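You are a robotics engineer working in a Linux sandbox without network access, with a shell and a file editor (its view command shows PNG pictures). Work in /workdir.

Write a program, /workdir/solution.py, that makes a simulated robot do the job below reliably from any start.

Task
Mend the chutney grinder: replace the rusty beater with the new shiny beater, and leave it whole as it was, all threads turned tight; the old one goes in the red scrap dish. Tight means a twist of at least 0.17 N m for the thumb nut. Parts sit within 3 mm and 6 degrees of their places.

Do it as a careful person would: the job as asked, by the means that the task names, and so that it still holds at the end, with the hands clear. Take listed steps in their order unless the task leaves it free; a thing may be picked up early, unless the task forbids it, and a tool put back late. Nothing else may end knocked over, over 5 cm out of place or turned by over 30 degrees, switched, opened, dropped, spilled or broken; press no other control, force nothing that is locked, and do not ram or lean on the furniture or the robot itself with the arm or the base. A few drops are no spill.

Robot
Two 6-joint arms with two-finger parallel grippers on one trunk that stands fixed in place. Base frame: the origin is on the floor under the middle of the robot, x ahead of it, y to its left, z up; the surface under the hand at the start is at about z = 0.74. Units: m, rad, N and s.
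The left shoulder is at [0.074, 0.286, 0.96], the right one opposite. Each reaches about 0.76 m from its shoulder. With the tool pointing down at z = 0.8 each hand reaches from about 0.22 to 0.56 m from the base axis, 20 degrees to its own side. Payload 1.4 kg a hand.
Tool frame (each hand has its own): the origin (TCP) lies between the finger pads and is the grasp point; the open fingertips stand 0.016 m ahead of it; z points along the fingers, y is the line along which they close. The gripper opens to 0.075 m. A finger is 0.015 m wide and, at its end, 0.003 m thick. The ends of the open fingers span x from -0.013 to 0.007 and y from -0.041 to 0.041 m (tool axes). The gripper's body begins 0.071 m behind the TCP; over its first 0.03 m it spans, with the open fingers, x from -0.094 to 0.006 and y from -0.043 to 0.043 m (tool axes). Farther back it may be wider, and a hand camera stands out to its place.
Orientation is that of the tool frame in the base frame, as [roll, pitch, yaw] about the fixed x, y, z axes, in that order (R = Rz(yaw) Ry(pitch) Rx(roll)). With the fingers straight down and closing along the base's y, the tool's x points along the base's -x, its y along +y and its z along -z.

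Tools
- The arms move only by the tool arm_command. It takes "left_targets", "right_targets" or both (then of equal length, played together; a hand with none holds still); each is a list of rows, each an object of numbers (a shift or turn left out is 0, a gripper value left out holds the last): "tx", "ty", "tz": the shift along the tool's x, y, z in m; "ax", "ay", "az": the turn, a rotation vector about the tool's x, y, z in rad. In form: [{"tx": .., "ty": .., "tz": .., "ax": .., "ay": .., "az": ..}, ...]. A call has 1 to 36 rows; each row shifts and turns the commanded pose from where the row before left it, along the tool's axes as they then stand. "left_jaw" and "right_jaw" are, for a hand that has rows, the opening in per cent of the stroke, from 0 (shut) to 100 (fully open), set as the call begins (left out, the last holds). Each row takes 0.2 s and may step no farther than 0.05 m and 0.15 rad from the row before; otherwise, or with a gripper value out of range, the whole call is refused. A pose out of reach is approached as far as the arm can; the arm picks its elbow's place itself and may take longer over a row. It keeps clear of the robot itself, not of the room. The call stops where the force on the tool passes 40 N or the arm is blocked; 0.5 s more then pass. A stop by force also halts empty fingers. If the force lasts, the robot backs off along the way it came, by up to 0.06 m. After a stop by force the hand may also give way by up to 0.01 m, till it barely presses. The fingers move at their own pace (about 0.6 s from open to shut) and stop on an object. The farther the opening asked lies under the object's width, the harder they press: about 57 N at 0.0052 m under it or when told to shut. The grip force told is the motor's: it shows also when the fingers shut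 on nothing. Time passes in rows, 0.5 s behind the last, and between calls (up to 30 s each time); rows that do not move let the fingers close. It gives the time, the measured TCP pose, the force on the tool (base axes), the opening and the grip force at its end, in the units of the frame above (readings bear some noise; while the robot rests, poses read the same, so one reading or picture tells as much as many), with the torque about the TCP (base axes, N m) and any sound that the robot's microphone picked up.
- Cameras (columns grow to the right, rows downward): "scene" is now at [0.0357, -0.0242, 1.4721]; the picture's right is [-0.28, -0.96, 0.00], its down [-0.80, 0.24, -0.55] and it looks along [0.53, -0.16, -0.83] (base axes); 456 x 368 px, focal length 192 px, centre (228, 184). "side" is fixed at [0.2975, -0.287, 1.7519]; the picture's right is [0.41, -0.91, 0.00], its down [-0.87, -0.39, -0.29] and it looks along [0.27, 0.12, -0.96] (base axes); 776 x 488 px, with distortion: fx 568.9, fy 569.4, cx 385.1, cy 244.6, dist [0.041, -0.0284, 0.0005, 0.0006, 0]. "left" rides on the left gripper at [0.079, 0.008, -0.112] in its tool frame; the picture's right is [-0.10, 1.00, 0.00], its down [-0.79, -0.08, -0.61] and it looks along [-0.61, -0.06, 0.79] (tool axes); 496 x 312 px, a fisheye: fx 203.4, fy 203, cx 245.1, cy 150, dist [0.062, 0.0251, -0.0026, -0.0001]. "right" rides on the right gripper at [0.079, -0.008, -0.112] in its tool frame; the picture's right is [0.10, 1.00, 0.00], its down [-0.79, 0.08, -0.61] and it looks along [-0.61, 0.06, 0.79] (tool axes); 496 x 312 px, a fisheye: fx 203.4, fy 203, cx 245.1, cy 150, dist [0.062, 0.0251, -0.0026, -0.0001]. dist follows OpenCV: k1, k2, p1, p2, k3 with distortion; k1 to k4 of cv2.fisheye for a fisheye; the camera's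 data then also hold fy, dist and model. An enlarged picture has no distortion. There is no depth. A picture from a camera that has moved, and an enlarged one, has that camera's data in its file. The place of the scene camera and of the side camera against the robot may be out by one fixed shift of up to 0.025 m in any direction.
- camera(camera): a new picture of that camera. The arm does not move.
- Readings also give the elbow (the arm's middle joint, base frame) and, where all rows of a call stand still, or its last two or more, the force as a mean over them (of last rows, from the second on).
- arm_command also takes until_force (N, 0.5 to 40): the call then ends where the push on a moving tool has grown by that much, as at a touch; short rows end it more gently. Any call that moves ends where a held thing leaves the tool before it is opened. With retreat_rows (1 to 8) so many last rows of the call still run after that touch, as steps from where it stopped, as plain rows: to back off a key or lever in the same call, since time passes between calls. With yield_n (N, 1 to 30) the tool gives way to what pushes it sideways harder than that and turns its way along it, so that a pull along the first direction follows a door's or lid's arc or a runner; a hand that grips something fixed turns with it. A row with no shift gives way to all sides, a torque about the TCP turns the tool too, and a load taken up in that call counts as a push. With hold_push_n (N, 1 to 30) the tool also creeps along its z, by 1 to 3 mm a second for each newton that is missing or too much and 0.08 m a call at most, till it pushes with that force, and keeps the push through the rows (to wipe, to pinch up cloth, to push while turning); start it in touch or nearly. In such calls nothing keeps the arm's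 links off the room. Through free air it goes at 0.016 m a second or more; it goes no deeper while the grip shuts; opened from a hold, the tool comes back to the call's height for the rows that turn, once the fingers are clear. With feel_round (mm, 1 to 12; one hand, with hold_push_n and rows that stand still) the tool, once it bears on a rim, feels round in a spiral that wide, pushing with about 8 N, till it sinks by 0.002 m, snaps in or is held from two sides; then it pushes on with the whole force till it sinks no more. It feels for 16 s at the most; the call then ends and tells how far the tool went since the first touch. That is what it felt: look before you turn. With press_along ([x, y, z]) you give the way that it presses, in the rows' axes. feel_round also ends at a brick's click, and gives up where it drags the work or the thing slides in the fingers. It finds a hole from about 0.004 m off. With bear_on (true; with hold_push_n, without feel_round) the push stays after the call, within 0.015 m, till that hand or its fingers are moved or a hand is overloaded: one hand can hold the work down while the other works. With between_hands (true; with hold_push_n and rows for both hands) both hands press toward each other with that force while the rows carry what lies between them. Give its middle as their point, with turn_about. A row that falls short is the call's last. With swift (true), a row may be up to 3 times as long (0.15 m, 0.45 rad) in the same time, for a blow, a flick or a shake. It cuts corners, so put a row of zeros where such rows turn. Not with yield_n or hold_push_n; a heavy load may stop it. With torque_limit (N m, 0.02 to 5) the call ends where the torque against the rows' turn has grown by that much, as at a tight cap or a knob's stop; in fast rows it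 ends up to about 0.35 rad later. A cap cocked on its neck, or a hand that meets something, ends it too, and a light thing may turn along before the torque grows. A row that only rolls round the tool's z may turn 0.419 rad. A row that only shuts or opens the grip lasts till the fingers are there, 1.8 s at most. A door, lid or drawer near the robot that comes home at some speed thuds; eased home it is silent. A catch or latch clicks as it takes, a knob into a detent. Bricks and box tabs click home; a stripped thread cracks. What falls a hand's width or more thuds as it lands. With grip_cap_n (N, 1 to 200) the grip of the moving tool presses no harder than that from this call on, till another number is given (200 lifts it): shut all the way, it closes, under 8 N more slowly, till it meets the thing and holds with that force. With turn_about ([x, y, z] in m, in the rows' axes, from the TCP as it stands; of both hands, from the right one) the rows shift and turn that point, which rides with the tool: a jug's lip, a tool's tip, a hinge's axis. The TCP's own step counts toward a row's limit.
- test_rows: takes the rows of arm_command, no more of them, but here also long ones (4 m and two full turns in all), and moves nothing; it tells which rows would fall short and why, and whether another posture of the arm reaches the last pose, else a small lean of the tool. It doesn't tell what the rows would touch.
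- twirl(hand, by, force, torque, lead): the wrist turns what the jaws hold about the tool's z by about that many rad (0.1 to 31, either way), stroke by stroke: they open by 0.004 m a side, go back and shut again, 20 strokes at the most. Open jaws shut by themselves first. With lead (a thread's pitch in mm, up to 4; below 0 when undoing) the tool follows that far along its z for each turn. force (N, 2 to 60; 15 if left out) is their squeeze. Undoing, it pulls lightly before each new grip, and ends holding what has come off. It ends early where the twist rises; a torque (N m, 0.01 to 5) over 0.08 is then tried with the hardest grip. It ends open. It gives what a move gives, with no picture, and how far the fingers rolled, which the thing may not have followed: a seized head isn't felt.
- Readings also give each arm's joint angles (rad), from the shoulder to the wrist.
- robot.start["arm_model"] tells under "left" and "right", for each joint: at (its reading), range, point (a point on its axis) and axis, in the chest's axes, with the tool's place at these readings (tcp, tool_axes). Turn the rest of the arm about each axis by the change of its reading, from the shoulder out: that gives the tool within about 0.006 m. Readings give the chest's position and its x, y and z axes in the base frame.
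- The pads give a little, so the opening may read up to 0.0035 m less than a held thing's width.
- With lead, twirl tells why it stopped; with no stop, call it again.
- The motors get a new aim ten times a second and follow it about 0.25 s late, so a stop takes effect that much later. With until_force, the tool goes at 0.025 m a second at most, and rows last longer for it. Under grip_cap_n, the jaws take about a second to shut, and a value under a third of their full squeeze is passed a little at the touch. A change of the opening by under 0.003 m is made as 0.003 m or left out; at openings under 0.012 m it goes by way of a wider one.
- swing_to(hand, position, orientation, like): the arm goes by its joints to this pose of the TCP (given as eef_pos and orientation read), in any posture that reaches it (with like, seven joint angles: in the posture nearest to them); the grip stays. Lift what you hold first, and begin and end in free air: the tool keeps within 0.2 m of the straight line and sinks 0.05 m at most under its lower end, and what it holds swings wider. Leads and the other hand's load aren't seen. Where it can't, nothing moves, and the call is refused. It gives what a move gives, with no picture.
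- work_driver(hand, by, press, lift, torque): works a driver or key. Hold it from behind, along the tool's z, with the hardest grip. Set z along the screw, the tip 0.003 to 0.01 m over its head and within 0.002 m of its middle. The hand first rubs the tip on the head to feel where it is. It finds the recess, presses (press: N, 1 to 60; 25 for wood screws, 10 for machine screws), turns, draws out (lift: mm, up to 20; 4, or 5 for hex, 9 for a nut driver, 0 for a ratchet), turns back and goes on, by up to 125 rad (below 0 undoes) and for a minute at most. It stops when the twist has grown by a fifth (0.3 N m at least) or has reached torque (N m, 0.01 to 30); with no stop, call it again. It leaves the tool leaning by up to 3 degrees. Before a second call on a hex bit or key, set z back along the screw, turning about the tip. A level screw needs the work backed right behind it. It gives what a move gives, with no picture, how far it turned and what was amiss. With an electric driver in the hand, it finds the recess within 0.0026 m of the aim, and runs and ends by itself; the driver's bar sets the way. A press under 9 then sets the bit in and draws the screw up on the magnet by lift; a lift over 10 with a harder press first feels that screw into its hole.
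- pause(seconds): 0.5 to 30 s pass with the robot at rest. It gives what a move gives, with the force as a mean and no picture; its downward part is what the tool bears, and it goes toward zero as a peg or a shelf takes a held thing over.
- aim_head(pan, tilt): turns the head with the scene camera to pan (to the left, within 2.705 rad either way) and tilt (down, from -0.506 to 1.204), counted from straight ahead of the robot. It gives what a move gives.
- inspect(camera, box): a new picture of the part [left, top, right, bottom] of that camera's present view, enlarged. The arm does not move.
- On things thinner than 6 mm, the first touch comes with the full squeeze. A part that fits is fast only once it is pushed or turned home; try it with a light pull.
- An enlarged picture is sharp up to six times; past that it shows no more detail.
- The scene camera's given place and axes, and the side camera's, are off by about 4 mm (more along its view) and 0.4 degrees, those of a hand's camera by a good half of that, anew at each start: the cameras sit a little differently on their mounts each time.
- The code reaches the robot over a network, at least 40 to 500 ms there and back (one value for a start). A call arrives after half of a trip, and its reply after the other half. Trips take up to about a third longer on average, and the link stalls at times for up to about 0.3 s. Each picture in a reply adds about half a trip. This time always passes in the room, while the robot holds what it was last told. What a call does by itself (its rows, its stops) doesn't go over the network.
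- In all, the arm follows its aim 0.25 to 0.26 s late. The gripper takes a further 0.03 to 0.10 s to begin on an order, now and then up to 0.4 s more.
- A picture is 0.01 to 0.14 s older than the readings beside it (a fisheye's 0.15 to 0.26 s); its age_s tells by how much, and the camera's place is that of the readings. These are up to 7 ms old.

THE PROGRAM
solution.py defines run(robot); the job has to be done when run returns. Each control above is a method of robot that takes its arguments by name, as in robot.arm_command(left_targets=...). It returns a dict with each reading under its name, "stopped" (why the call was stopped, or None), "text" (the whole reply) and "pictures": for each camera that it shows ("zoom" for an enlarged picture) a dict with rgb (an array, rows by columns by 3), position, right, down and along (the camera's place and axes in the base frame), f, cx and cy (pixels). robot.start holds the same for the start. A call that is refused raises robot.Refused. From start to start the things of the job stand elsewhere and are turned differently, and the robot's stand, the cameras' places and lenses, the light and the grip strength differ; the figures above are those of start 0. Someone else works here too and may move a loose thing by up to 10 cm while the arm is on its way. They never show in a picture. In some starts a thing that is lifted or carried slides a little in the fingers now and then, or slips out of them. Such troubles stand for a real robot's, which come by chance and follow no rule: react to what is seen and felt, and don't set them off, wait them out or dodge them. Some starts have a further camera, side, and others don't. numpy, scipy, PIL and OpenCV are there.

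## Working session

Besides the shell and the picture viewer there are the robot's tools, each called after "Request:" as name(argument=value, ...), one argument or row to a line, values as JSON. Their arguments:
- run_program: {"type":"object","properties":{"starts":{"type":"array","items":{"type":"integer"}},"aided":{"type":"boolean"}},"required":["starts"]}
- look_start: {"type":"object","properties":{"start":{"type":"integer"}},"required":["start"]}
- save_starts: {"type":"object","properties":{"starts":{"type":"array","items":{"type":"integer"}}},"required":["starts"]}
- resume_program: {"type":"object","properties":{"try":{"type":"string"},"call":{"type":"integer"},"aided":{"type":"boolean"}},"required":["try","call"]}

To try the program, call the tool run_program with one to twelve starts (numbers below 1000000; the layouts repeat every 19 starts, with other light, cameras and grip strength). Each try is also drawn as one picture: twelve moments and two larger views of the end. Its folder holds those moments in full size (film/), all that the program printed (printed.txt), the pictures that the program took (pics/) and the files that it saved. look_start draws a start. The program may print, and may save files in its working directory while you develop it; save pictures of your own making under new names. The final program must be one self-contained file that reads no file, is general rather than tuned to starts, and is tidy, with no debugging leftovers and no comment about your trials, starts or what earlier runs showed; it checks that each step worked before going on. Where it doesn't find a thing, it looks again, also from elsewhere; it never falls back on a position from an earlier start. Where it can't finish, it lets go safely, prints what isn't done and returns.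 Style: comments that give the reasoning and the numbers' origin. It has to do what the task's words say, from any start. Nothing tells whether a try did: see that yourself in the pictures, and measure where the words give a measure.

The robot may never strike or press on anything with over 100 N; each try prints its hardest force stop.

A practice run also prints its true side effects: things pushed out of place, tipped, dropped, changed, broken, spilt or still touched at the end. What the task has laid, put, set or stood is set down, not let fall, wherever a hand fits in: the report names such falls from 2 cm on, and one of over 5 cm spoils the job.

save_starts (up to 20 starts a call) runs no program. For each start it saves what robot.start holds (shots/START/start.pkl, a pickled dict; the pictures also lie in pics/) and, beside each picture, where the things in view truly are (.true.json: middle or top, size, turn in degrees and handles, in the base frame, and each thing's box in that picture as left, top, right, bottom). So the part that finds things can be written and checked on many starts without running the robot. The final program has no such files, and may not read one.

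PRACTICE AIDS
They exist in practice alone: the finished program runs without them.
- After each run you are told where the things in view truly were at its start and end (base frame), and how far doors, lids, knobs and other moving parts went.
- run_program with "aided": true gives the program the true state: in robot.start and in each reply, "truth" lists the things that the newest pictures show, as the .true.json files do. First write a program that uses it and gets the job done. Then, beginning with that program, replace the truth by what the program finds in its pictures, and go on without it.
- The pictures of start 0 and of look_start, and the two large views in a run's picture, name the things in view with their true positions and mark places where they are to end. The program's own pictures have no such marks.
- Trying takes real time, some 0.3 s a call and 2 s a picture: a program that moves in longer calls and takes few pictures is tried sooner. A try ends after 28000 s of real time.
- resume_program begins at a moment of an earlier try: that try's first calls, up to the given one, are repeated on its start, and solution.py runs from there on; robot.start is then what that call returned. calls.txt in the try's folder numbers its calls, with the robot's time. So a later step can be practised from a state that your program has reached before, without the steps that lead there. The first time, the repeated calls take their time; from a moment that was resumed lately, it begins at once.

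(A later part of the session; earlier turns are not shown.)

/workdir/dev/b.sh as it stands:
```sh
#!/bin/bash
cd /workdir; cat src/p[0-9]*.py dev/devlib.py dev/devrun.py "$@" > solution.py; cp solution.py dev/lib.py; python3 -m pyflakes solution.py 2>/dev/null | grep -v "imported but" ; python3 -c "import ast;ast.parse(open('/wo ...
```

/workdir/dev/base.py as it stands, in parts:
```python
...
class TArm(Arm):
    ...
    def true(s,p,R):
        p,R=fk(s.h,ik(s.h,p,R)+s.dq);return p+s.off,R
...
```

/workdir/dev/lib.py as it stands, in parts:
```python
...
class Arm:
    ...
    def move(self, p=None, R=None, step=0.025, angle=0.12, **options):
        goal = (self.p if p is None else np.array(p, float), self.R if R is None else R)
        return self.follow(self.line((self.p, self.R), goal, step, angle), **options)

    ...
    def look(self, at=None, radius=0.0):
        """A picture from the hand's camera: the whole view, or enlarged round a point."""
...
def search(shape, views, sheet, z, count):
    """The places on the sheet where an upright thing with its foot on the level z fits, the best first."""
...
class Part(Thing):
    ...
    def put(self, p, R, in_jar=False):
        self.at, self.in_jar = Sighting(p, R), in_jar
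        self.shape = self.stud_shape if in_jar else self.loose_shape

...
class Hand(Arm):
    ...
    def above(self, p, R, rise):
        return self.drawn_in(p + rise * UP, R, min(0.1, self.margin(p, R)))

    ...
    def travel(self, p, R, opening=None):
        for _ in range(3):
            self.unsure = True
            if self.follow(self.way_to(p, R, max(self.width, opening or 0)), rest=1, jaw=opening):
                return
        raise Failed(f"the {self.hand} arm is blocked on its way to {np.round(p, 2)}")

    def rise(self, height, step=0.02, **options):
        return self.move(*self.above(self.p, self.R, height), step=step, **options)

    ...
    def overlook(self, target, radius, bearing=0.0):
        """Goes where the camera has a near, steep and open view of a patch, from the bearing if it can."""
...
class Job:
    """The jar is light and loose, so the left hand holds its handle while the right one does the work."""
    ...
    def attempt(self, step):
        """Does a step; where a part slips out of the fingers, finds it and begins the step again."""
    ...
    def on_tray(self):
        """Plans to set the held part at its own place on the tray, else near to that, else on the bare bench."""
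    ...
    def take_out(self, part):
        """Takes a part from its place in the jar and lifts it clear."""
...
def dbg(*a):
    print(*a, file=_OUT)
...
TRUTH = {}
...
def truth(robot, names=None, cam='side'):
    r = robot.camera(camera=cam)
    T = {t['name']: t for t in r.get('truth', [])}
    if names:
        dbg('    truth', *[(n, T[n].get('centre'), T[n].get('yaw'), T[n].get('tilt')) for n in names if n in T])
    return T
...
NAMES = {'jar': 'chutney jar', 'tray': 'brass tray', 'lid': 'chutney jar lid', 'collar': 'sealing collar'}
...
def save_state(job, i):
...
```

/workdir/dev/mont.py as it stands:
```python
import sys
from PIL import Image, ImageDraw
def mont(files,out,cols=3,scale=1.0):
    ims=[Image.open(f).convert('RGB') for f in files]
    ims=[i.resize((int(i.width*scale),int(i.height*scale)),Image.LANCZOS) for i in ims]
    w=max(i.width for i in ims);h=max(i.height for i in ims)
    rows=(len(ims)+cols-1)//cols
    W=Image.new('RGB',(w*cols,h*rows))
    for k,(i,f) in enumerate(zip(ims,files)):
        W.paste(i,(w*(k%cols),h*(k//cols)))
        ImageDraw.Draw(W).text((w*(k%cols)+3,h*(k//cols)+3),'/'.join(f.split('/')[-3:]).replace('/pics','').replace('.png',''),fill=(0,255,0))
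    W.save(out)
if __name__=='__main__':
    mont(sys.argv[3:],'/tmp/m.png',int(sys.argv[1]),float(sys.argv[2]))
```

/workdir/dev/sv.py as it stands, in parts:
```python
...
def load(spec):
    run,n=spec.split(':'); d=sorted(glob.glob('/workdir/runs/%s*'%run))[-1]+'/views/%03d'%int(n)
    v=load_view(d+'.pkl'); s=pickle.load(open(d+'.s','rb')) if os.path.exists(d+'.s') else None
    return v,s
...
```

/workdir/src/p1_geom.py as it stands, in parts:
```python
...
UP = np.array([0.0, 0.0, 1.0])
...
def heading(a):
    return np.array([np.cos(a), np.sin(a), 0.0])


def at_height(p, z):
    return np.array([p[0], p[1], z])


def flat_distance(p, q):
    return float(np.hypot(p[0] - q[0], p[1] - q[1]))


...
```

```bash
cd /workdir; cat src/p5_shapes.py src/p4_sight.py
```

```text
# ---------------------------------------------------------------- the things' shapes
# All sizes are in metres and were measured from enlarged pictures taken all round each thing.

def oblong(x0, x1, half_width, z):
    """Three sides of a rectangle, open toward x0."""
    return [(x0, half_width, z), (x1, half_width, z), (x1, -half_width, z), (x0, -half_width, z)]


def rounded_square(half_x, half_y, radius, z):
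    corners = [np.array([sx * (half_x - radius), sy * (half_y - radius), z]) + radius * heading(i * np.pi / 2 + a)
               for i, (sx, sy) in enumerate(((1, 1), (-1, 1), (-1, -1), (1, -1))) for a in np.linspace(0, np.pi / 2, 7)]
    return corners + corners[:1]


def add_nut(shape, z):
    return shape.ring(0.010, z + 0.018).ring(0.0118, z + 0.016).ring(0.0118, z + 0.0045, False).cylinder(
        0.0118, z + 0.0045, z + 0.016)


def add_bush(shape, radius, z, height):
    """The collar and the beater's hub: a tube with an 8.7 mm bore and chamfered edges."""
    top = z + height
    shape.ring(radius, top - 0.0008).ring(0.00435, top - 0.0012).ring(0.005, top + 0.0002)
    return shape.cylinder(radius, z, top - 0.0008)


def add_blades(shape):
    """Two flat bars, 68 x 8 x 3 mm; the low one lies along x."""
    for quarter in range(4):
        z, spin = (0.0035, 0.0085)[quarter % 2], rot_z(quarter * np.pi / 2)
        shape.path(oblong(0.009, 0.0338, 0.0038, z + 0.0008) @ spin.T)
        shape.path(oblong(0.009, 0.0338, 0.0038, z - 0.0010) @ spin.T, False)
    shape.block((-0.034, -0.0039, 0.002), (0.034, 0.0039, 0.0044))
    return shape.block((-0.0039, -0.034, 0.007), (0.0039, 0.034, 0.0094))


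def add_stud(shape, bare_from, tip):
    return shape.ring(0.003, tip).ring(0.004, tip - 0.0013).cylinder(0.004, bare_from, tip - 0.0013)


def add_lid(shape, z):
    """The clear lid shows by its rim, the inside of its dark gasket, the tab (along x) and the fin."""
    shape.ring(0.0622, z + 0.0084).ring(0.0506, z + 0.0056)
    shape.path(oblong(0.062, 0.096, 0.015, z + 0.009))
    for y in (0.007, -0.007):
        shape.path([(-0.018, y, z + 0.034), (0.018, y, z + 0.034)], False)
    return shape


def add_jar(shape, z):
    """The rim, the loop of the handle (along x), the foot and the body."""
    shape.ring(0.0575, z + RIM)
    for y in (0.0105, -0.0105):
        shape.path([(0.062, y, z + 0.1065), (0.108, y, z + 0.1065), (0.114, y, z + 0.101)])
        shape.path([(0.114, y, z + 0.101), (0.102, y, z + 0.052), (0.094, y, z + 0.043), (0.068, y, z + 0.04)], False)
    return shape.ring(0.0695, z + 0.004, False).cylinder(0.0695, z + 0.002, z + 0.008).cylinder(0.055, z + 0.06, z + 0.104)


RIM, LID_SEAT, STUD_FOOT = 0.109, 0.104, 0.048      # heights in the jar: rim, lid's foot, flange under the beater
STUD_HEIGHT, BEATER_HEIGHT, COLLAR_HEIGHT, NUT_HEIGHT = 0.0385, 0.018, 0.010, 0.018
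FLOOR = 0.004                           # of the tray and of the dish, over the table

NUT = add_nut(Shape(0.001), 0)
COLLAR = add_bush(Shape(0.001), 0.010, 0, COLLAR_HEIGHT).ring(0.010, 0.0002, False)
COLLAR_ON_STUD = add_stud(add_bush(Shape(0.001), 0.010, 0, COLLAR_HEIGHT), COLLAR_HEIGHT, STUD_HEIGHT - BEATER_HEIGHT)
BEATER = add_blades(add_bush(Shape(0.0013, 36, np.pi), 0.009, 0, BEATER_HEIGHT))
BEATER_ON_STUD = add_stud(add_blades(add_bush(Shape(0.0013, 36, np.pi), 0.009, 0, BEATER_HEIGHT)),
                          BEATER_HEIGHT, STUD_HEIGHT)
STUD = add_stud(Shape(0.0008), 0, STUD_HEIGHT).ring(0.010, 0).cylinder(0.010, -0.005, 0)
LID = add_lid(Shape(0.003, 90), 0).ring(0.0546, 0.0044)
LID_ON_JAR = add_jar(add_lid(Shape(0.003, 90), 0), -LID_SEAT)
CLOSED_JAR = add_jar(add_lid(Shape(0.003, 90), LID_SEAT), 0)
OPEN_JAR = add_jar(Shape(0.003, 90), 0)
for edge in (0.00675, -0.00675):        # without the lid's tab over it, the flat of the handle's top shows too
    OPEN_JAR.path([(0.064, edge, 0.1065), (0.104, edge, 0.1065)])
TRAY = Shape(0.006, 45, np.pi).path(rounded_square(0.125, 0.1175, 0.02, 0.011))
DISH = Shape(0.003, 18, np.pi / 2).path(rounded_square(0.0525, 0.0525, 0.013, 0.022))


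# ---------------------------------------------------------------- finding things by their edges

def blocked(eye, points, solid):
    """Whether a convex solid (rows of normal and offset, normal . x <= offset) hides each point."""
    start = solid[:, 3] - solid[:, :3] @ eye
    closing = (points - eye) @ solid[:, :3].T
    share = start / np.where(np.abs(closing) < 1e-12, 1e-12, closing)
    enters = np.where(closing < 0, share, 0).max(-1)
    leaves = np.where(closing >= 0, share, 1).min(-1)
    return enters < leaves


def gripper_solids(opening):
    """The gripper's body and fingers in the tool's axes, about 1 mm larger than they are.

    A finger is a wedge, straight on the camera's side and flaring at 45 degrees on the far side;
    it thickens slowly at first, then fast.
    """
    gap = opening / 2
    solids = [[[0, 0, 1, -0.065], [1, 0, 0, 0.01], [-1, 0, 0, 0.07], [0, 1, 0, 0.048], [0, -1, 0, 0.048]]]
    for s in (1, -1):
        wedge = [[0, 0, 1, 0.0165], [1, 0, 0, 0.0065], [-1, 0, 1, 0.021], [0, -s, 0, 0.0003 - gap]]
        solids += [wedge + [[0, s, 0.2, gap + 0.0072]], wedge + [[0, s, 0.52, gap + 0.004], [0, s, 0, gap + 0.027]]]
    return [np.array(solid) for solid in solids]


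def edge_field(image, blur):
    """Edges as complex numbers of twice their normal's angle, about 1 on a clean edge of any contrast."""
    image = cv2.GaussianBlur(np.log(image + 25.0, dtype=np.float32), (0, 0), blur)
    slope = (cv2.Sobel(image, -1, 1, 0, scale=0.125) + 1j * cv2.Sobel(image, -1, 0, 1, scale=0.125)) * blur
    energy = (np.abs(slope) ** 2).sum(-1)
    # Dividing by the energy round about keeps each edge's peak and plays down busy reflections;
    # 0.015 is about the slope that the cameras' grain makes.
    return (slope ** 2).sum(-1) / (0.5 * energy + cv2.GaussianBlur(energy, (0, 0), 2.5 * blur) + 0.015 ** 2)


class Sheet:
    """A level piece of the room, as pictures look when they are laid flat on it (rows y, columns x)."""

    def __init__(self, low, high, step):
        self.step = step
        self.x, self.y = (np.arange(a, b + step / 2, step) for a, b in zip(low[:2], high[:2]))

    def points(self, z):
        return np.stack(np.broadcast_arrays(self.x[None, :], self.y[:, None], z), -1)

    def lay(self, view, z):
        """The picture on the level z, and where it shows that level."""
        points = self.points(z)
        pixels = view.project(points)
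        shown = view.shows(points, pixels)
        distance = np.linalg.norm(points[shown] - view.p, axis=-1).mean() if shown.any() else 1.0
        blur = max(0.35 * self.step * view.f[0] / distance, 0.4)
        return view.sample(cv2.GaussianBlur(view.rgb.astype(np.float32), (0, 0), blur), pixels), shown

    def edges(self, views, z):
        """The views' mean edge field on the level z; near views count most."""
        total, weights = 0, 0
        for view in views:
            image, shown = self.lay(view, z)
            sharpness = (view.f[0] * self.step / np.linalg.norm(self.points(z) - view.p, axis=-1)) ** 2
            weight = ndimage.binary_erosion(shown, iterations=2) * np.minimum(sharpness, 2)
            total, weights = total + weight * edge_field(image, 1.0), weights + weight
        return (total / (weights + 0.15 * np.max(weights) + 1e-6)).astype(np.complex64)


class Shape:
    """A thing's edges in its own axes (z up from its foot), and the solids that hide them."""

    def __init__(self, spacing, yaws=1, period=2 * np.pi):
        self.spacing = spacing                          # between edge points
        self.yaws = np.arange(yaws) * period / yaws     # the turns that a search tries
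        self.points, self.tangents, self.on_top = np.zeros((0, 3)), np.zeros((0, 3)), np.zeros(0, bool)
        self.walls, self.solids = [], []

    def path(self, corners, on_top=True):
        """An edge through these corners; on_top marks those seen from every side."""
        corners = np.array(corners, float)
        length = np.r_[0, np.cumsum(np.linalg.norm(np.diff(corners, axis=0), axis=1))]
        count = max(int(length[-1] / self.spacing), 2)
        at = (np.arange(count) + 0.5) * length[-1] / count
        points, ahead = (np.stack([np.interp(s, length, c) for c in corners.T], 1) for s in (at, at + 1e-6))
        self.points = np.r_[self.points, points]
        self.tangents = np.r_[self.tangents, (ahead - points) / 1e-6]
        self.on_top = np.r_[self.on_top, np.full(count, on_top)]
        return self

    def ring(self, radius, z, on_top=True):
        return self.path([radius * heading(a) + z * UP for a in np.linspace(0, 2 * np.pi, 121)], on_top)

    def cylinder(self, radius, low, high):
        """An upright wall: it has two outlines, and hides what is behind it."""
        self.walls.append((radius, low, high))
        sides = [[*heading(a), 0.96 * radius] for a in np.arange(16) * np.pi / 8]
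        self.solids.append(np.array(sides + [[0, 0, 1, high - 0.0003], [0, 0, -1, -low - 0.0003]]))
        return self

    def block(self, low, high):
        self.solids.append(np.c_[np.r_[np.eye(3), -np.eye(3)], np.r_[high, np.negative(low)] - 0.0003])
        return self

    def seen_from(self, eye):
        points, tangents = [self.points], [self.tangents]
        for radius, low, high in self.walls:
            if np.hypot(*eye[:2]) > 1.5 * radius:
                heights = np.arange(low + self.spacing / 2, high, self.spacing)[:, None] * UP
                for s in (1, -1):
                    side = np.arctan2(eye[1], eye[0]) + s * np.arccos(radius / np.hypot(*eye[:2]))
                    points.append(radius * heading(side) + heights)
                    tangents.append(UP + 0 * heights)
        points, tangents = np.concatenate(points), np.concatenate(tangents)
        seen = np.ones(len(points), bool)
        for solid in self.solids:
            seen &= ~blocked(eye, points, solid)
        return points[seen], tangents[seen]


class Sighting:
    """Where a thing is (its foot p and its axes R), with the edge strength found at each point in view."""

    def __init__(self, p, R, strengths=()):
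        self.p, self.R = np.array(p, float), R
        self.fit = np.sum(strengths) / (len(strengths) + 10)        # 0 to about 1
        # Rivals are ranked by what they explain beyond chance (0.3 a point, in a busy patch);
        # by the mean, a pose would gain from turning its faint edges out of sight.
        self.evidence = np.sum(strengths) - 0.3 * len(strengths)

    @property
    def yaw(self):
        return np.arctan2(self.R[1, 0] - self.R[0, 1], self.R[0, 0] + self.R[1, 1])

    @property
    def tilt(self):
        return np.arccos(np.clip(self.R[2, 2], -1, 1))


def strongest(sightings):
    return max(sightings, key=lambda sighting: sighting.evidence)


def edge_profiles(shape, view, p, R, nudge, reach):
    """Across each visible edge point: offsets, the edge strength there, and how the offset grows
    with the pose and with a nudge of the picture (in rad). Offsets count in widths of the blur."""
    points, tangents = shape.seen_from((view.p - p) @ R)
    arms, tangents = points @ R.T, tangents @ R.T
    pixels = view.project(p + arms)
    shown = view.shows(p + arms, pixels)
    arms, tangents, pixels = arms[shown], tangents[shown], pixels[shown]
    by_shift = np.stack([view.project(p + arms + 1e-5 * axis) - pixels for axis in np.eye(3)], -1) / 1e-5
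    normal = np.einsum("nij,nj->ni", by_shift, tangents) @ [[0, 1], [-1, 0]]
    normal /= np.linalg.norm(normal, axis=1, keepdims=True) + 1e-9
    slope = np.einsum("ni,nij->nj", normal, by_shift)
    scale = view.f[0] / np.linalg.norm(p - view.p)
    blur = float(np.clip(np.round(0.3 * shape.spacing * scale) * 0.4, 0.8, 2.0))
    if blur not in view.fields:
        field = edge_field(view.rgb, blur)
        view.fields[blur] = np.stack([field.real, field.imag], -1).astype(np.float32)
    offsets = np.linspace(-1, 1, 41) * (reach * scale + 3 * blur)
    across = (pixels + nudge * view.f)[:, None] + offsets[:, None] * normal[:, None]
    strength = np.maximum((view.sample(view.fields[blur], across) @ [1, 1j] * (normal @ [1, -1j])[:, None] ** 2).real, 0)
    return offsets / blur + 0 * strength, strength, np.c_[slope, np.cross(arms, slope)] / blur, normal * view.f / blur


def refine(shape, views, start, spread, reach):
    """Pulls a sighting onto the edges in the views.

    spread tells how far it may be off (x, y, z, then the three turns); reach is how far round each
    edge point the search goes. Each point is drawn to the edges near it, over a narrowing range.
    The gears' play leaves each picture out by about 0.003 rad, so each may shift by itself too.
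    """
    spread = np.r_[spread, np.full(2 * len(views), 0.003 if len(views) > 1 else 1e-6)]
    p, R, x = start.p, start.R, np.zeros(len(spread))
    for share in (1.0, 0.5, 0.2, 0.0):
        parts = [edge_profiles(shape, view, p, R, x[6 + 2 * i:8 + 2 * i], share * reach) for i, view in enumerate(views)]
        offsets, strength, by_pose, by_nudge = zip(*parts)
        offsets, strength = np.concatenate(offsets), np.concatenate(strength)
        slopes = np.c_[np.concatenate(by_pose), block_diag(*by_nudge)]
        if len(slopes) < 15:
            return Sighting(start.p, start.R)
        step = np.zeros(len(x))
        for narrow in (0.5, 0.5, 0.35, 0.35, 0.25, 0.25):
            width = np.maximum(narrow * offsets[:, -1], 1.0)
            pull = strength ** 3 * np.exp(-0.5 * ((offsets - (slopes @ step)[:, None]) / width[:, None]) ** 2)
            target = (pull * offsets).sum(1) / (pull.sum(1) + 1e-9)
            # Neighbouring points err alike, so each counts for less than its own width would say.
            weight = 0.3 * pull.max(1) / (pull.max(1) + 0.1) / width ** 2
            normal = slopes.T @ (weight[:, None] * slopes) + np.diag(spread ** -2.0)
            step = np.linalg.solve(normal, slopes.T @ (weight * target) - x / spread ** 2)
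        x += step
        p, R = start.p + x[:3], turn(x[3:6]) @ start.R
    near = np.abs(offsets - (slopes @ step)[:, None]) < 0.6
    found = Sighting(p, R, (strength * near).max(1))
    found.nudges = x[6:].reshape(-1, 2)  # DEV
    return found


def best_yaw(shape, views, p):
    """The yaw at which an upright thing at p fits best."""
    def evidence(yaw):
        strength = np.concatenate([edge_profiles(shape, view, p, rot_z(yaw), np.zeros(2), 0)[1] for view in views])
        return Sighting(p, rot_z(yaw), strength[:, 12:29].max(1)).evidence
    return max(shape.yaws, key=evidence)


def search(shape, views, sheet, z, count):
    """The places on the sheet where an upright thing with its foot on the level z fits, the best first."""
    yaws, points, tangents = shape.yaws, shape.points[shape.on_top], shape.tangents[shape.on_top]
    levels = np.rint(points[:, 2] / (1.5 * sheet.step))
    half = int(np.hypot(points[:, 0], points[:, 1]).max() / sheet.step) + 1
    scores = np.zeros((len(yaws), len(sheet.y), len(sheet.x)), np.float32)
    for level in np.unique(levels):
        here = levels == level
        edges = sheet.edges(views, z + points[here, 2].mean())
        for score, yaw in zip(scores, yaws):
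            cells = np.rint((points[here] @ rot_z(yaw).T)[:, 1::-1] / sheet.step).astype(int) + half
            pattern = np.zeros((2 * half + 1, 2 * half + 1), np.complex64)
            np.add.at(pattern, tuple(cells.T), -(tangents[here] @ rot_z(yaw).T @ [1, 1j, 0]) ** 2)
            for part in (np.real, np.imag):
                score += cv2.filter2D(np.ascontiguousarray(part(edges)), -1, np.ascontiguousarray(part(pattern)),
                                      borderType=cv2.BORDER_CONSTANT)
    peaks = np.argwhere(scores == ndimage.maximum_filter(scores, (3, 5, 5), mode=("wrap", "nearest", "nearest")))
    peaks = peaks[np.argsort(-scores[tuple(peaks.T)])[:count]]
    return [Sighting([sheet.x[j], sheet.y[i], z], rot_z(yaws[k])) for k, i, j in peaks]
```

```bash
cd /workdir; P=runs/051_start59/pics; python3 dev/mont.py 3 0.8 $P/346_zoom.png $P/354_zoom.png $P/355_zoom.png $P/367_zoom.png $P/370_zoom.png $P/373_zoom.png; grep -n inspect runs/051_start59/calls.txt | sed -n 20,36p; python3 -c "
import json
for n in (346,354,355,367,370,373,389,392):
    d=json.load(open('$P/%d_zoom.json'%n)); print(n,{k:d[k] for k in d if k in ('position','t','time','age_s')})"
```

```text
260:260 530.4 s inspect
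263:263 534.9 s inspect
270:270 542.9 s inspect
273:273 549.3 s inspect
276:276 554.5 s inspect
284:284 569.4 s inspect
285:285 569.9 s inspect
295:295 586.6 s inspect
303:303 598.6 s inspect
304:304 599.7 s inspect
312:312 610.1 s inspect
313:313 611.2 s inspect
324:324 628.1 s inspect
327:327 631.6 s inspect
330:330 636.7 s inspect
345:345 661.0 s inspect
348:348 663.4 s inspect
346 {'position': [0.3633, -0.1333, 0.9664], 'age_s': 0.237}
354 {'position': [0.3667, -0.1326, 0.9655], 'age_s': 0.235}
355 {'position': [0.3668, -0.1326, 0.9656], 'age_s': 0.234}
367 {'position': [0.3421, -0.2733, 0.9187], 'age_s': 0.231}
370 {'position': [0.3883, -0.2597, 0.9537], 'age_s': 0.223}
373 {'position': [0.4045, -0.1835, 0.9109], 'age_s': 0.236}
389 {'position': [0.3591, -0.1358, 0.9968], 'age_s': 0.223}
392 {'position': [0.354, -0.1421, 0.9874], 'age_s': 0.225}
```

View /tmp/m.png

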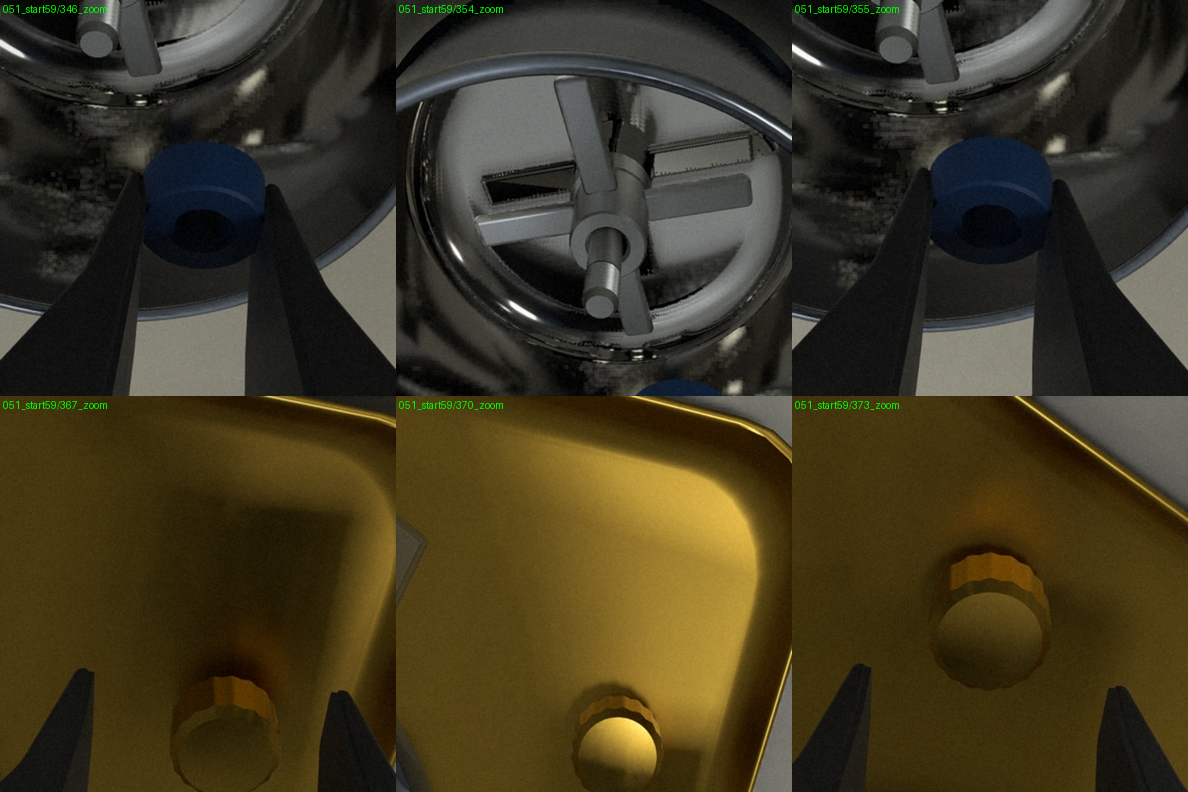

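```bash
cd /workdir; P=runs/051_start59/pics; python3 dev/mont.py 3 0.8 $P/389_zoom.png $P/392_zoom.png $P/395_zoom.png $P/398_zoom.png $P/401_zoom.png $P/404_zoom.png; python3 -c "
import json
for n in (389,392,395,398,401,404):
    d=json.load(open('$P/%d_zoom.json'%n)); print(n,{k:d[k] for k in d if k in ('position','along')})"; sed -n 296,330p runs/051_start59/calls.txt | tr '\n' ';'
```

```text
389 {'position': [0.3591, -0.1358, 0.9968], 'along': [0.6634, 0.3956, -0.6351]}
392 {'position': [0.354, -0.1421, 0.9874], 'along': [0.6696, 0.387, -0.6341]}
395 {'position': [0.3313, -0.1549, 1.0502], 'along': [0.6712, 0.3887, -0.6311]}
398 {'position': [0.3397, -0.2404, 0.9668], 'along': [0.4611, 0.3637, -0.8094]}
401 {'position': [0.3994, -0.1564, 0.9564], 'along': [0.8253, 0.3717, -0.4251]}
404 {'position': [0.3501, -0.2202, 0.9915], 'along': [0.5665, 0.1739, -0.8055]}
296 588.0 s arm_command;297 589.5 s arm_command;298 590.6 s arm_command;299 592.1 s arm_command;300 593.4 s arm_command;301 594.5 s swing_to;302 598.4 s arm_command;303 598.6 s inspect;304 599.7 s inspect;305 600.9 s arm_command;306 602.4 s arm_command;307 603.5 s arm_command;308 605.8 s arm_command;309 606.9 s arm_command;310 607.8 s swing_to;311 609.9 s arm_command;312 610.1 s inspect;313 611.2 s inspect;314 612.4 s arm_command;315 613.9 s arm_command;316 614.9 s arm_command;317 616.0 s arm_command;318 618.4 s arm_command;319 620.1 s arm_command;320 622.0 s arm_command;321 623.1 s arm_command;322 624.0 s swing_to;323 627.9 s arm_command;324 628.1 s inspect;325 629.3 s swing_to;326 631.4 s arm_command;327 631.6 s inspect;328 632.8 s swing_to;329 636.5 s arm_command;330 636.7 s inspect;
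```

View /tmp/m.png

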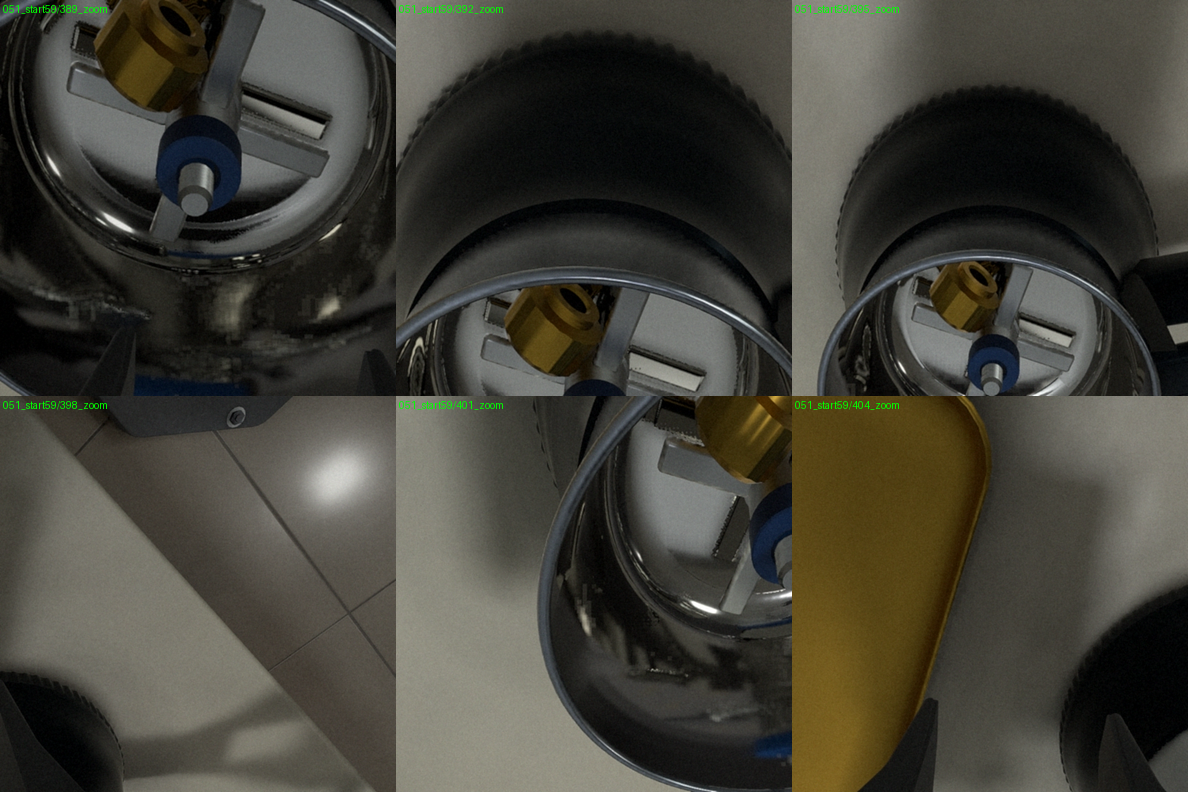

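```bash
cd /workdir; for f in $(grep -l "left the tool\|slipped out" runs/0[3-5]*/out.txt); do echo "== $f"; n=$(grep -n "left the tool" $f | head -1 | cut -d: -f1); sed -n "$((n-4)),$((n))p" $f | cut -c1-150; grep -A14 "slipped out" $f | grep "^S" | head -2 | cut -c1-170; done 2>&1 | head -90
```

```text
== runs/043_start8/out.txt
  . r t128.5 n2  [ 0.579  -0.1511  0.7662] e [-0.5  0.3  0.2] [-0.3  0.  -0. ] F [-3.4 -1.1  1.4] T [0.01 0.05 0.  ] w 0.0328 g 0.2 
  . r t130.1 n3 {'jaw': 0.0} [ 0.5797 -0.1513  0.7661] e [0.2 0.1 0.1] [-0.  -0.1 -0. ] F [-0.7  0.2  1.2] T [-0.01  0.05 -0.03] w 0.0168 g 57.9 
  . r t131.4 n3  [ 0.5793 -0.1513  0.781 ] e [-0.3  0.1 -5. ] [-0.1  0.1  0. ] F [-0.6 -0.2 -2.6] T [-0.01 -0.03 -0.04] w 0.0168 g 58.1 
  . r t132.5 n1 {'swing': 1} [ 0.5795 -0.1511  0.7836] e [-0.1  0.3 -2.4] [-0.  -0.1 -0. ] F [ 3.5  1.5 -1.9] T [ 0.02 -0.02 -0.02] w 0.0168 g 58.1 
  . r t134.5 n13  [ 0.545  -0.1771  0.7985] e [110.7  94.    6.2] [-0.2  1.7 41.9] F [0.8 0.4 0.3] T [0.   0.02 0.02] w 0.0 g 44.7 ['stopped in row 4 
S r v27 shiny beater [ 0.5803 -0.1394  0.7399] y147 t0.1 fit [0.72, 0.72, 0.72, 0.72, 0.72, 0.72, 0.72, 0.72, 0.72, 0.72, 0.72, 0.44, 0.36] dguess [34.2 36.2 -0.1] dtrue 
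S r v28 shiny beater [ 0.5784 -0.1401  0.7418] y147 t0.2 fit [0.71, 0.71, 0.7, 0.7, 0.7, 0.7, 0.7, 0.7, 0.7, 0.7, 0.7, 0.45, 0.32] dguess [-1.9 -0.7  1.9] dtrue [-3.6  6.
== runs/045_start30/out.txt
sed: invalid option -- '4'
Usage: sed [OPTION]... {script-only-if-no-other-script} [input-file]...

  -n, --quiet, --silent
                 suppress automatic printing of pattern space
      --debug
                 annotate program execution
  -e script, --expression=script
                 add the script to the commands to be executed
  -f script-file, --file=script-file
                 add the contents of script-file to the commands to be executed
  --follow-symlinks
                 follow symlinks when processing in place
  -i[SUFFIX], --in-place[=SUFFIX]
                 edit files in place (makes backup if SUFFIX supplied)
  -l N, --line-length=N
                 specify the desired line-wrap length for the 'l' command
  --posix
                 disable all GNU extensions.
  -E, -r, --regexp-extended
                 use extended regular expressions in the script
                 (for portability use POSIX -E).
  -s, --separate
                 consider files as separate rather than as a single,
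                 continuous long stream.
      --sandbox
                 operate in sandbox mode (disable e/r/w commands).
  -u, --unbuffered
                 load minimal amounts of data from the input files and flush
                 the output buffers more often
  -z, --null-data
                 separate lines by NUL characters
      --help     display this help and exit
      --version  output version information and exit

If no -e, --expression, -f, or --file option is given, then the first
non-option argument is taken as the sed script to interpret.  All
remaining arguments are names of input files; if no input files are
specified, then the standard input is read.

GNU sed home page: <https://www.gnu.org/software/sed/>.
General help using GNU software: <https://www.gnu.org/gethelp/>.
S r v48 rusty beater [ 0.4124 -0.0898  0.7913] y135 t0.2 fit [0.67, 0.67, 0.67, 0.67, 0.67, 0.67, 0.67, 0.44, 0.43, 0.41, 0.34, 0.33, 0.31] dguess [-4.3 -1.5  1.5] dtrue 
S r v49 rusty beater [ 0.4145 -0.0905  0.7905] y135 t0.1 fit [0.55, 0.55, 0.55, 0.55, 0.55, 0.55, 0.55, 0.55, 0.55, 0.41, 0.32, 0.31, 0.27] dguess [ 2.2 -0.7  0.8] dtrue 
== runs/046_start44/out.txt
  . r t586.5 n2  [ 0.3665 -0.2684  0.7614] e [ 0.5 -0.2  0.3] [ 0.1 -0.  -0. ] F [-2.5 -0.3  0.2] T [0.04 0.   0.  ] w 0.0391 g 0.1 
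  . r t588.0 n3 {'jaw': 0.0} [ 0.3674 -0.2682  0.7611] e [ 1.4  0.  -0. ] [ 0.2 -0.  -0.1] F [-3.2 -0.5  0.9] T [ 0.01  0.04 -0.03] w 0.0224 g 56.0 
  . r t589.3 n3  [ 0.3674 -0.2678  0.7789] e [ 1.4  0.4 -2.2] [ 0.1 -0.  -0. ] F [-0.3  0.7 -2.8] T [0.   0.02 0.02] w 0.0224 g 55.9 
  . r t590.4 n1 {'swing': 1} [ 0.3674 -0.2677  0.7797] e [ 1.4  0.5 -1.5] [ 0.2 -0.2  0. ] F [ 2.7  0.4 -1.7] T [-0.02 -0.01  0.02] w 0.0224 g 55.5 
  . r t592.1 n19  [ 0.3656 -0.2669  0.8996] e [ -34.  -182.7   19.3] [ -0.2   0.2 -71.5] F [ 0.5 -0.3 -1.9] T [ 0.01 -0.05  0.01] w 0.0 g 42.0 ['stopp
S r v58 thumb nut [ 0.3656 -0.2745  0.7435] y-3 t0.2 fit [0.86, 0.86, 0.86, 0.85, 0.46, 0.46, 0.4, 0.4, 0.4, 0.38, 0.25, 0.25] dguess [ 1.4 -7.5 -0.5] dtrue [-0.4 -2.5 -0
S r v59 thumb nut [ 0.3654 -0.2761  0.7442] y-5 t0.2 fit [0.76, 0.76, 0.76, 0.75, 0.75, 0.75, 0.36, 0.36, 0.31, 0.3, 0.29, 0.26] dguess [-0.2 -1.6  0.8] dtrue [-0.6 -4.1 
== runs/046_start46/out.txt
sed: invalid option -- '4'
Usage: sed [OPTION]... {script-only-if-no-other-script} [input-file]...

  -n, --quiet, --silent
                 suppress automatic printing of pattern space
      --debug
                 annotate program execution
  -e script, --expression=script
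                 add the script to the commands to be executed
  -f script-file, --file=script-file
                 add the contents of script-file to the commands to be executed
  --follow-symlinks
                 follow symlinks when processing in place
  -i[SUFFIX], --in-place[=SUFFIX]
                 edit files in place (makes backup if SUFFIX supplied)
  -l N, --line-length=N
                 specify the desired line-wrap length for the 'l' command
  --posix
                 disable all GNU extensions.
  -E, -r, --regexp-extended
                 use extended regular expressions in the script
                 (for portability use POSIX -E).
  -s, --separate
                 consider files as separate rather than as a single,
                 continuous long stream.
      --sandbox
                 operate in sandbox mode (disable e/r/w commands).
  -u, --unbuffered
```

```bash
cd /workdir; for d in runs/044_* runs/051_*; do echo $d $(wc -l < $d/calls.txt) $(tail -1 $d/calls.txt | cut -d' ' -f2); done | column -c 200; ls runs | cut -d_ -f1 | sort | uniq -c | tail -12 | tr '\n' ' '
```

```text
      4 040       1 041       1 042      12 043      12 044      12 045      12 046       1 047       1 048       1 049      12 050      12 051 bash: column: command not found
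```

```bash
cd /workdir; cat > dev/slips.py <<'E'
import glob,re,sys
for f in sorted(glob.glob('/workdir/runs/*/out.txt')):
    L=open(f).read().split('\n')
    for i,l in enumerate(L):
        if 'slipped out' in l and l.startswith('NOTE'):
            calls=[(j,x) for j,x in enumerate(L[:i]) if x.startswith('  . r')]
            g=max(k for k,(j,x) in enumerate(calls[:-1]) if "'jaw': 0.0" in x)
            t=lambda x: float(re.search(r't([\d.]+)',x[5:]).group(1))
            pos=lambda x: re.search(r'\[([-\d. ]+)\] e',x).group(1)
            print(f.split('/')[-2],l[5:30],'grip t',t(calls[g][1]),'->',t(calls[-1][1]),'calls',len(calls)-1-g,pos(calls[g][1]),'=>',pos(calls[-1][1]),re.findall(r"\['.*",calls[-1][1])[0][:200] if "['" in calls[-1][1] else calls[-1][1][-60:])
E
python3 dev/slips.py; for d in runs/044_* runs/051_*; do echo -n "${d#runs/} $(wc -l < $d/calls.txt) $(tail -1 $d/calls.txt | cut -d' ' -f2); "; done
```

```text
043_start8 the shiny beater slipped  grip t 130.1 -> 134.5 calls 3  0.5797 -0.1513  0.7661 =>  0.545  -0.1771  0.7985 ['stopped in row 4 (right hand): the held thing left the tool; the commanded pose is now the measured one']
045_start30 the rusty beater slipped  grip t 538.4 -> 540.8 calls 1  0.416  -0.09    0.8134 =>  0.4168 -0.0949  0.8553  F [  0.8  -1.3 -10.8] T [-0.09 -0.22 -0.01] w 0.007 g 53.3 
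046_start44 the thumb nut slipped out grip t 588.0 -> 592.1 calls 3  0.3674 -0.2682  0.7611 =>  0.3656 -0.2669  0.8996 ['stopped in row 6 (right hand): the held thing left the tool; the commanded pose is now the measured one']
046_start46 the shiny beater slipped  grip t 509.1 -> 510.3 calls 1  0.4339 -0.2698  0.7655 =>  0.4344 -0.2689  0.7828 . ] F [ 0.7 -0.5 -3.2] T [ 0.01 -0.08 -0.03] w 0.0083 g 0.1 
050_start57 the shiny beater slipped  grip t 590.4 -> 594.3 calls 3  0.4894 -0.379   0.7666 =>  0.4884 -0.3786  0.8713 ['stopped in row 4 (right hand): the held thing left the tool; the commanded pose is now the measured one']
044_start19 434 875.1; 044_start20 431 937.9; 044_start21 466 939.2; 044_start22 494 1064.9; 044_start23 512 960.0; 044_start24 442 851.0; 044_start25 455 850.9; 044_start26 438 837.2; 044_start27 440 841.1; 044_start28 477 956.5; 044_start29 430 894.2; 044_start37 490 923.9; 051_start59 465 854.0; 051_start60 483 909.3; 051_start61 475 960.8; 051_start62 452 862.4; 051_start63 443 884.5; 051_start64 446 859.3; 051_start65 461 868.4; 051_start66 443 832.2; 051_start67 447 915.2; 051_start68 487 917.5; 051_start69 505 948.7; 051_start75 485 1063.5; 
```

```bash
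cd /workdir; cp -r src dev/src_ctx9
cat > dev/e30.py <<'E'

def run(robot):
    import traceback
    rng = np.random.default_rng(int(abs(sum(robot.start['left_eef_pos']) * 1e6 + robot.start['right_eef_pos'][0] * 1e4)) + 1)
    job = Job(robot); hand, bench = job.right, job.bench
    steps = job.steps()
    def drop(part, inside):
        if inside:
            off = rng.uniform(0, 0.018) * heading(rng.uniform(0, 6.28)); up = rng.uniform(0.01, 0.05)
            hand.move(*hand.above(hand.p + off, hand.R, up), rest=1)
            target, radius = bench.stud.at.p + 0.008 * UP, 0.052
        else:
            plan = job.on_tray(); up = rng.uniform(0.05, 0.13)
            hand.travel(*hand.above(plan.p + rng.uniform(-0.03, 0.03, 3) * [1, 1, 0] + [0.02, 0.02, 0], plan.R, up))
            off = np.zeros(3); target, radius = at_height(hand.p, 0.755), 0.07
        dbg('DROP', part.name, inside, off, up, hand.p)
        hand.held = None
        side = 0.012 * heading(rng.uniform(0, 6.28)) * (not inside)
        hand.move(*hand.above(hand.p + 3 * side, hand.R, 0.02), step=0.014, jaw=part.width + 0.016, rest=2)
        dbg('   heard', hand.heard)
        hand.rise(0.03)
        part.put(target, np.eye(3)); part.in_jar = inside
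        for k, bearing in enumerate((0.0, -1.2, 1.2, -0.6)):
            if hand.overlook(target, radius, bearing):
                v = hand.look(target, radius)
                t = v.truth.get(NAMES.get(part.name, part.name))
                dbg('SHOT', part.name, inside, v.num, t and (t.get('centre'), t.get('yaw'), t.get('tilt')), bench.stud.at.p, v.p)
                pickle.dump(dict(name=part.name, inside=inside, target=target, radius=radius, stud=bench.stud.at.p.copy(), true=t), open('views/%03d.d' % v.num, 'wb'))
                if t and not inside and k == 0 and 'centre' in t and flat_distance(t['centre'], target) > 0.03:
                    target = at_height(np.array(t['centre']) + rng.uniform(-0.02, 0.02, 3), 0.755); part.at.p = target
    try:
        for i in (0, 2, 3, 4):
            job.attempt(steps[i][1])
        first = rng.random() < 0.6
        for k, (part, inside) in enumerate(((bench.nut, first), (bench.collar, not first), (bench.old, True))):
            job.take_out(part)
            drop(part, inside)
            save_state(job, 20 + k)
            dbg('STATE', 20 + k, hand.reply['t'])
            if inside:
                part.in_jar = True
                t = TRUTH.get(NAMES.get(part.name, part.name))
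                if t and 'centre' in t and flat_distance(t['centre'], bench.stud.at.p) < 0.012 and t['tilt'] < 15 and k < 2:
                    job.bench.jar.at and job.take_out(part); drop(part, True)
                part.at = None; part.in_jar = False
    except Exception:
        dbg('ERROR', traceback.format_exc())
    print('end')
E
dev/b.sh dev/e30.py; python3 - <<'E'
import json,glob
f=sorted(glob.glob('/workdir/shots/0/**/*.true.json',recursive=True))[0]
d=json.load(open(f)); print([t for t in (d if isinstance(d,list) else d.get('things',d)) if 'beater' in str(t)][:1])
E
```

```text
[{'name': 'shiny beater', 'centre': [0.64, -0.272, 0.749], 'size': [0.068, 0.068, 0.018], 'yaw': -55.0, 'tilt': 0, 'foot_top_z': [0.74, 0.758]}]
```

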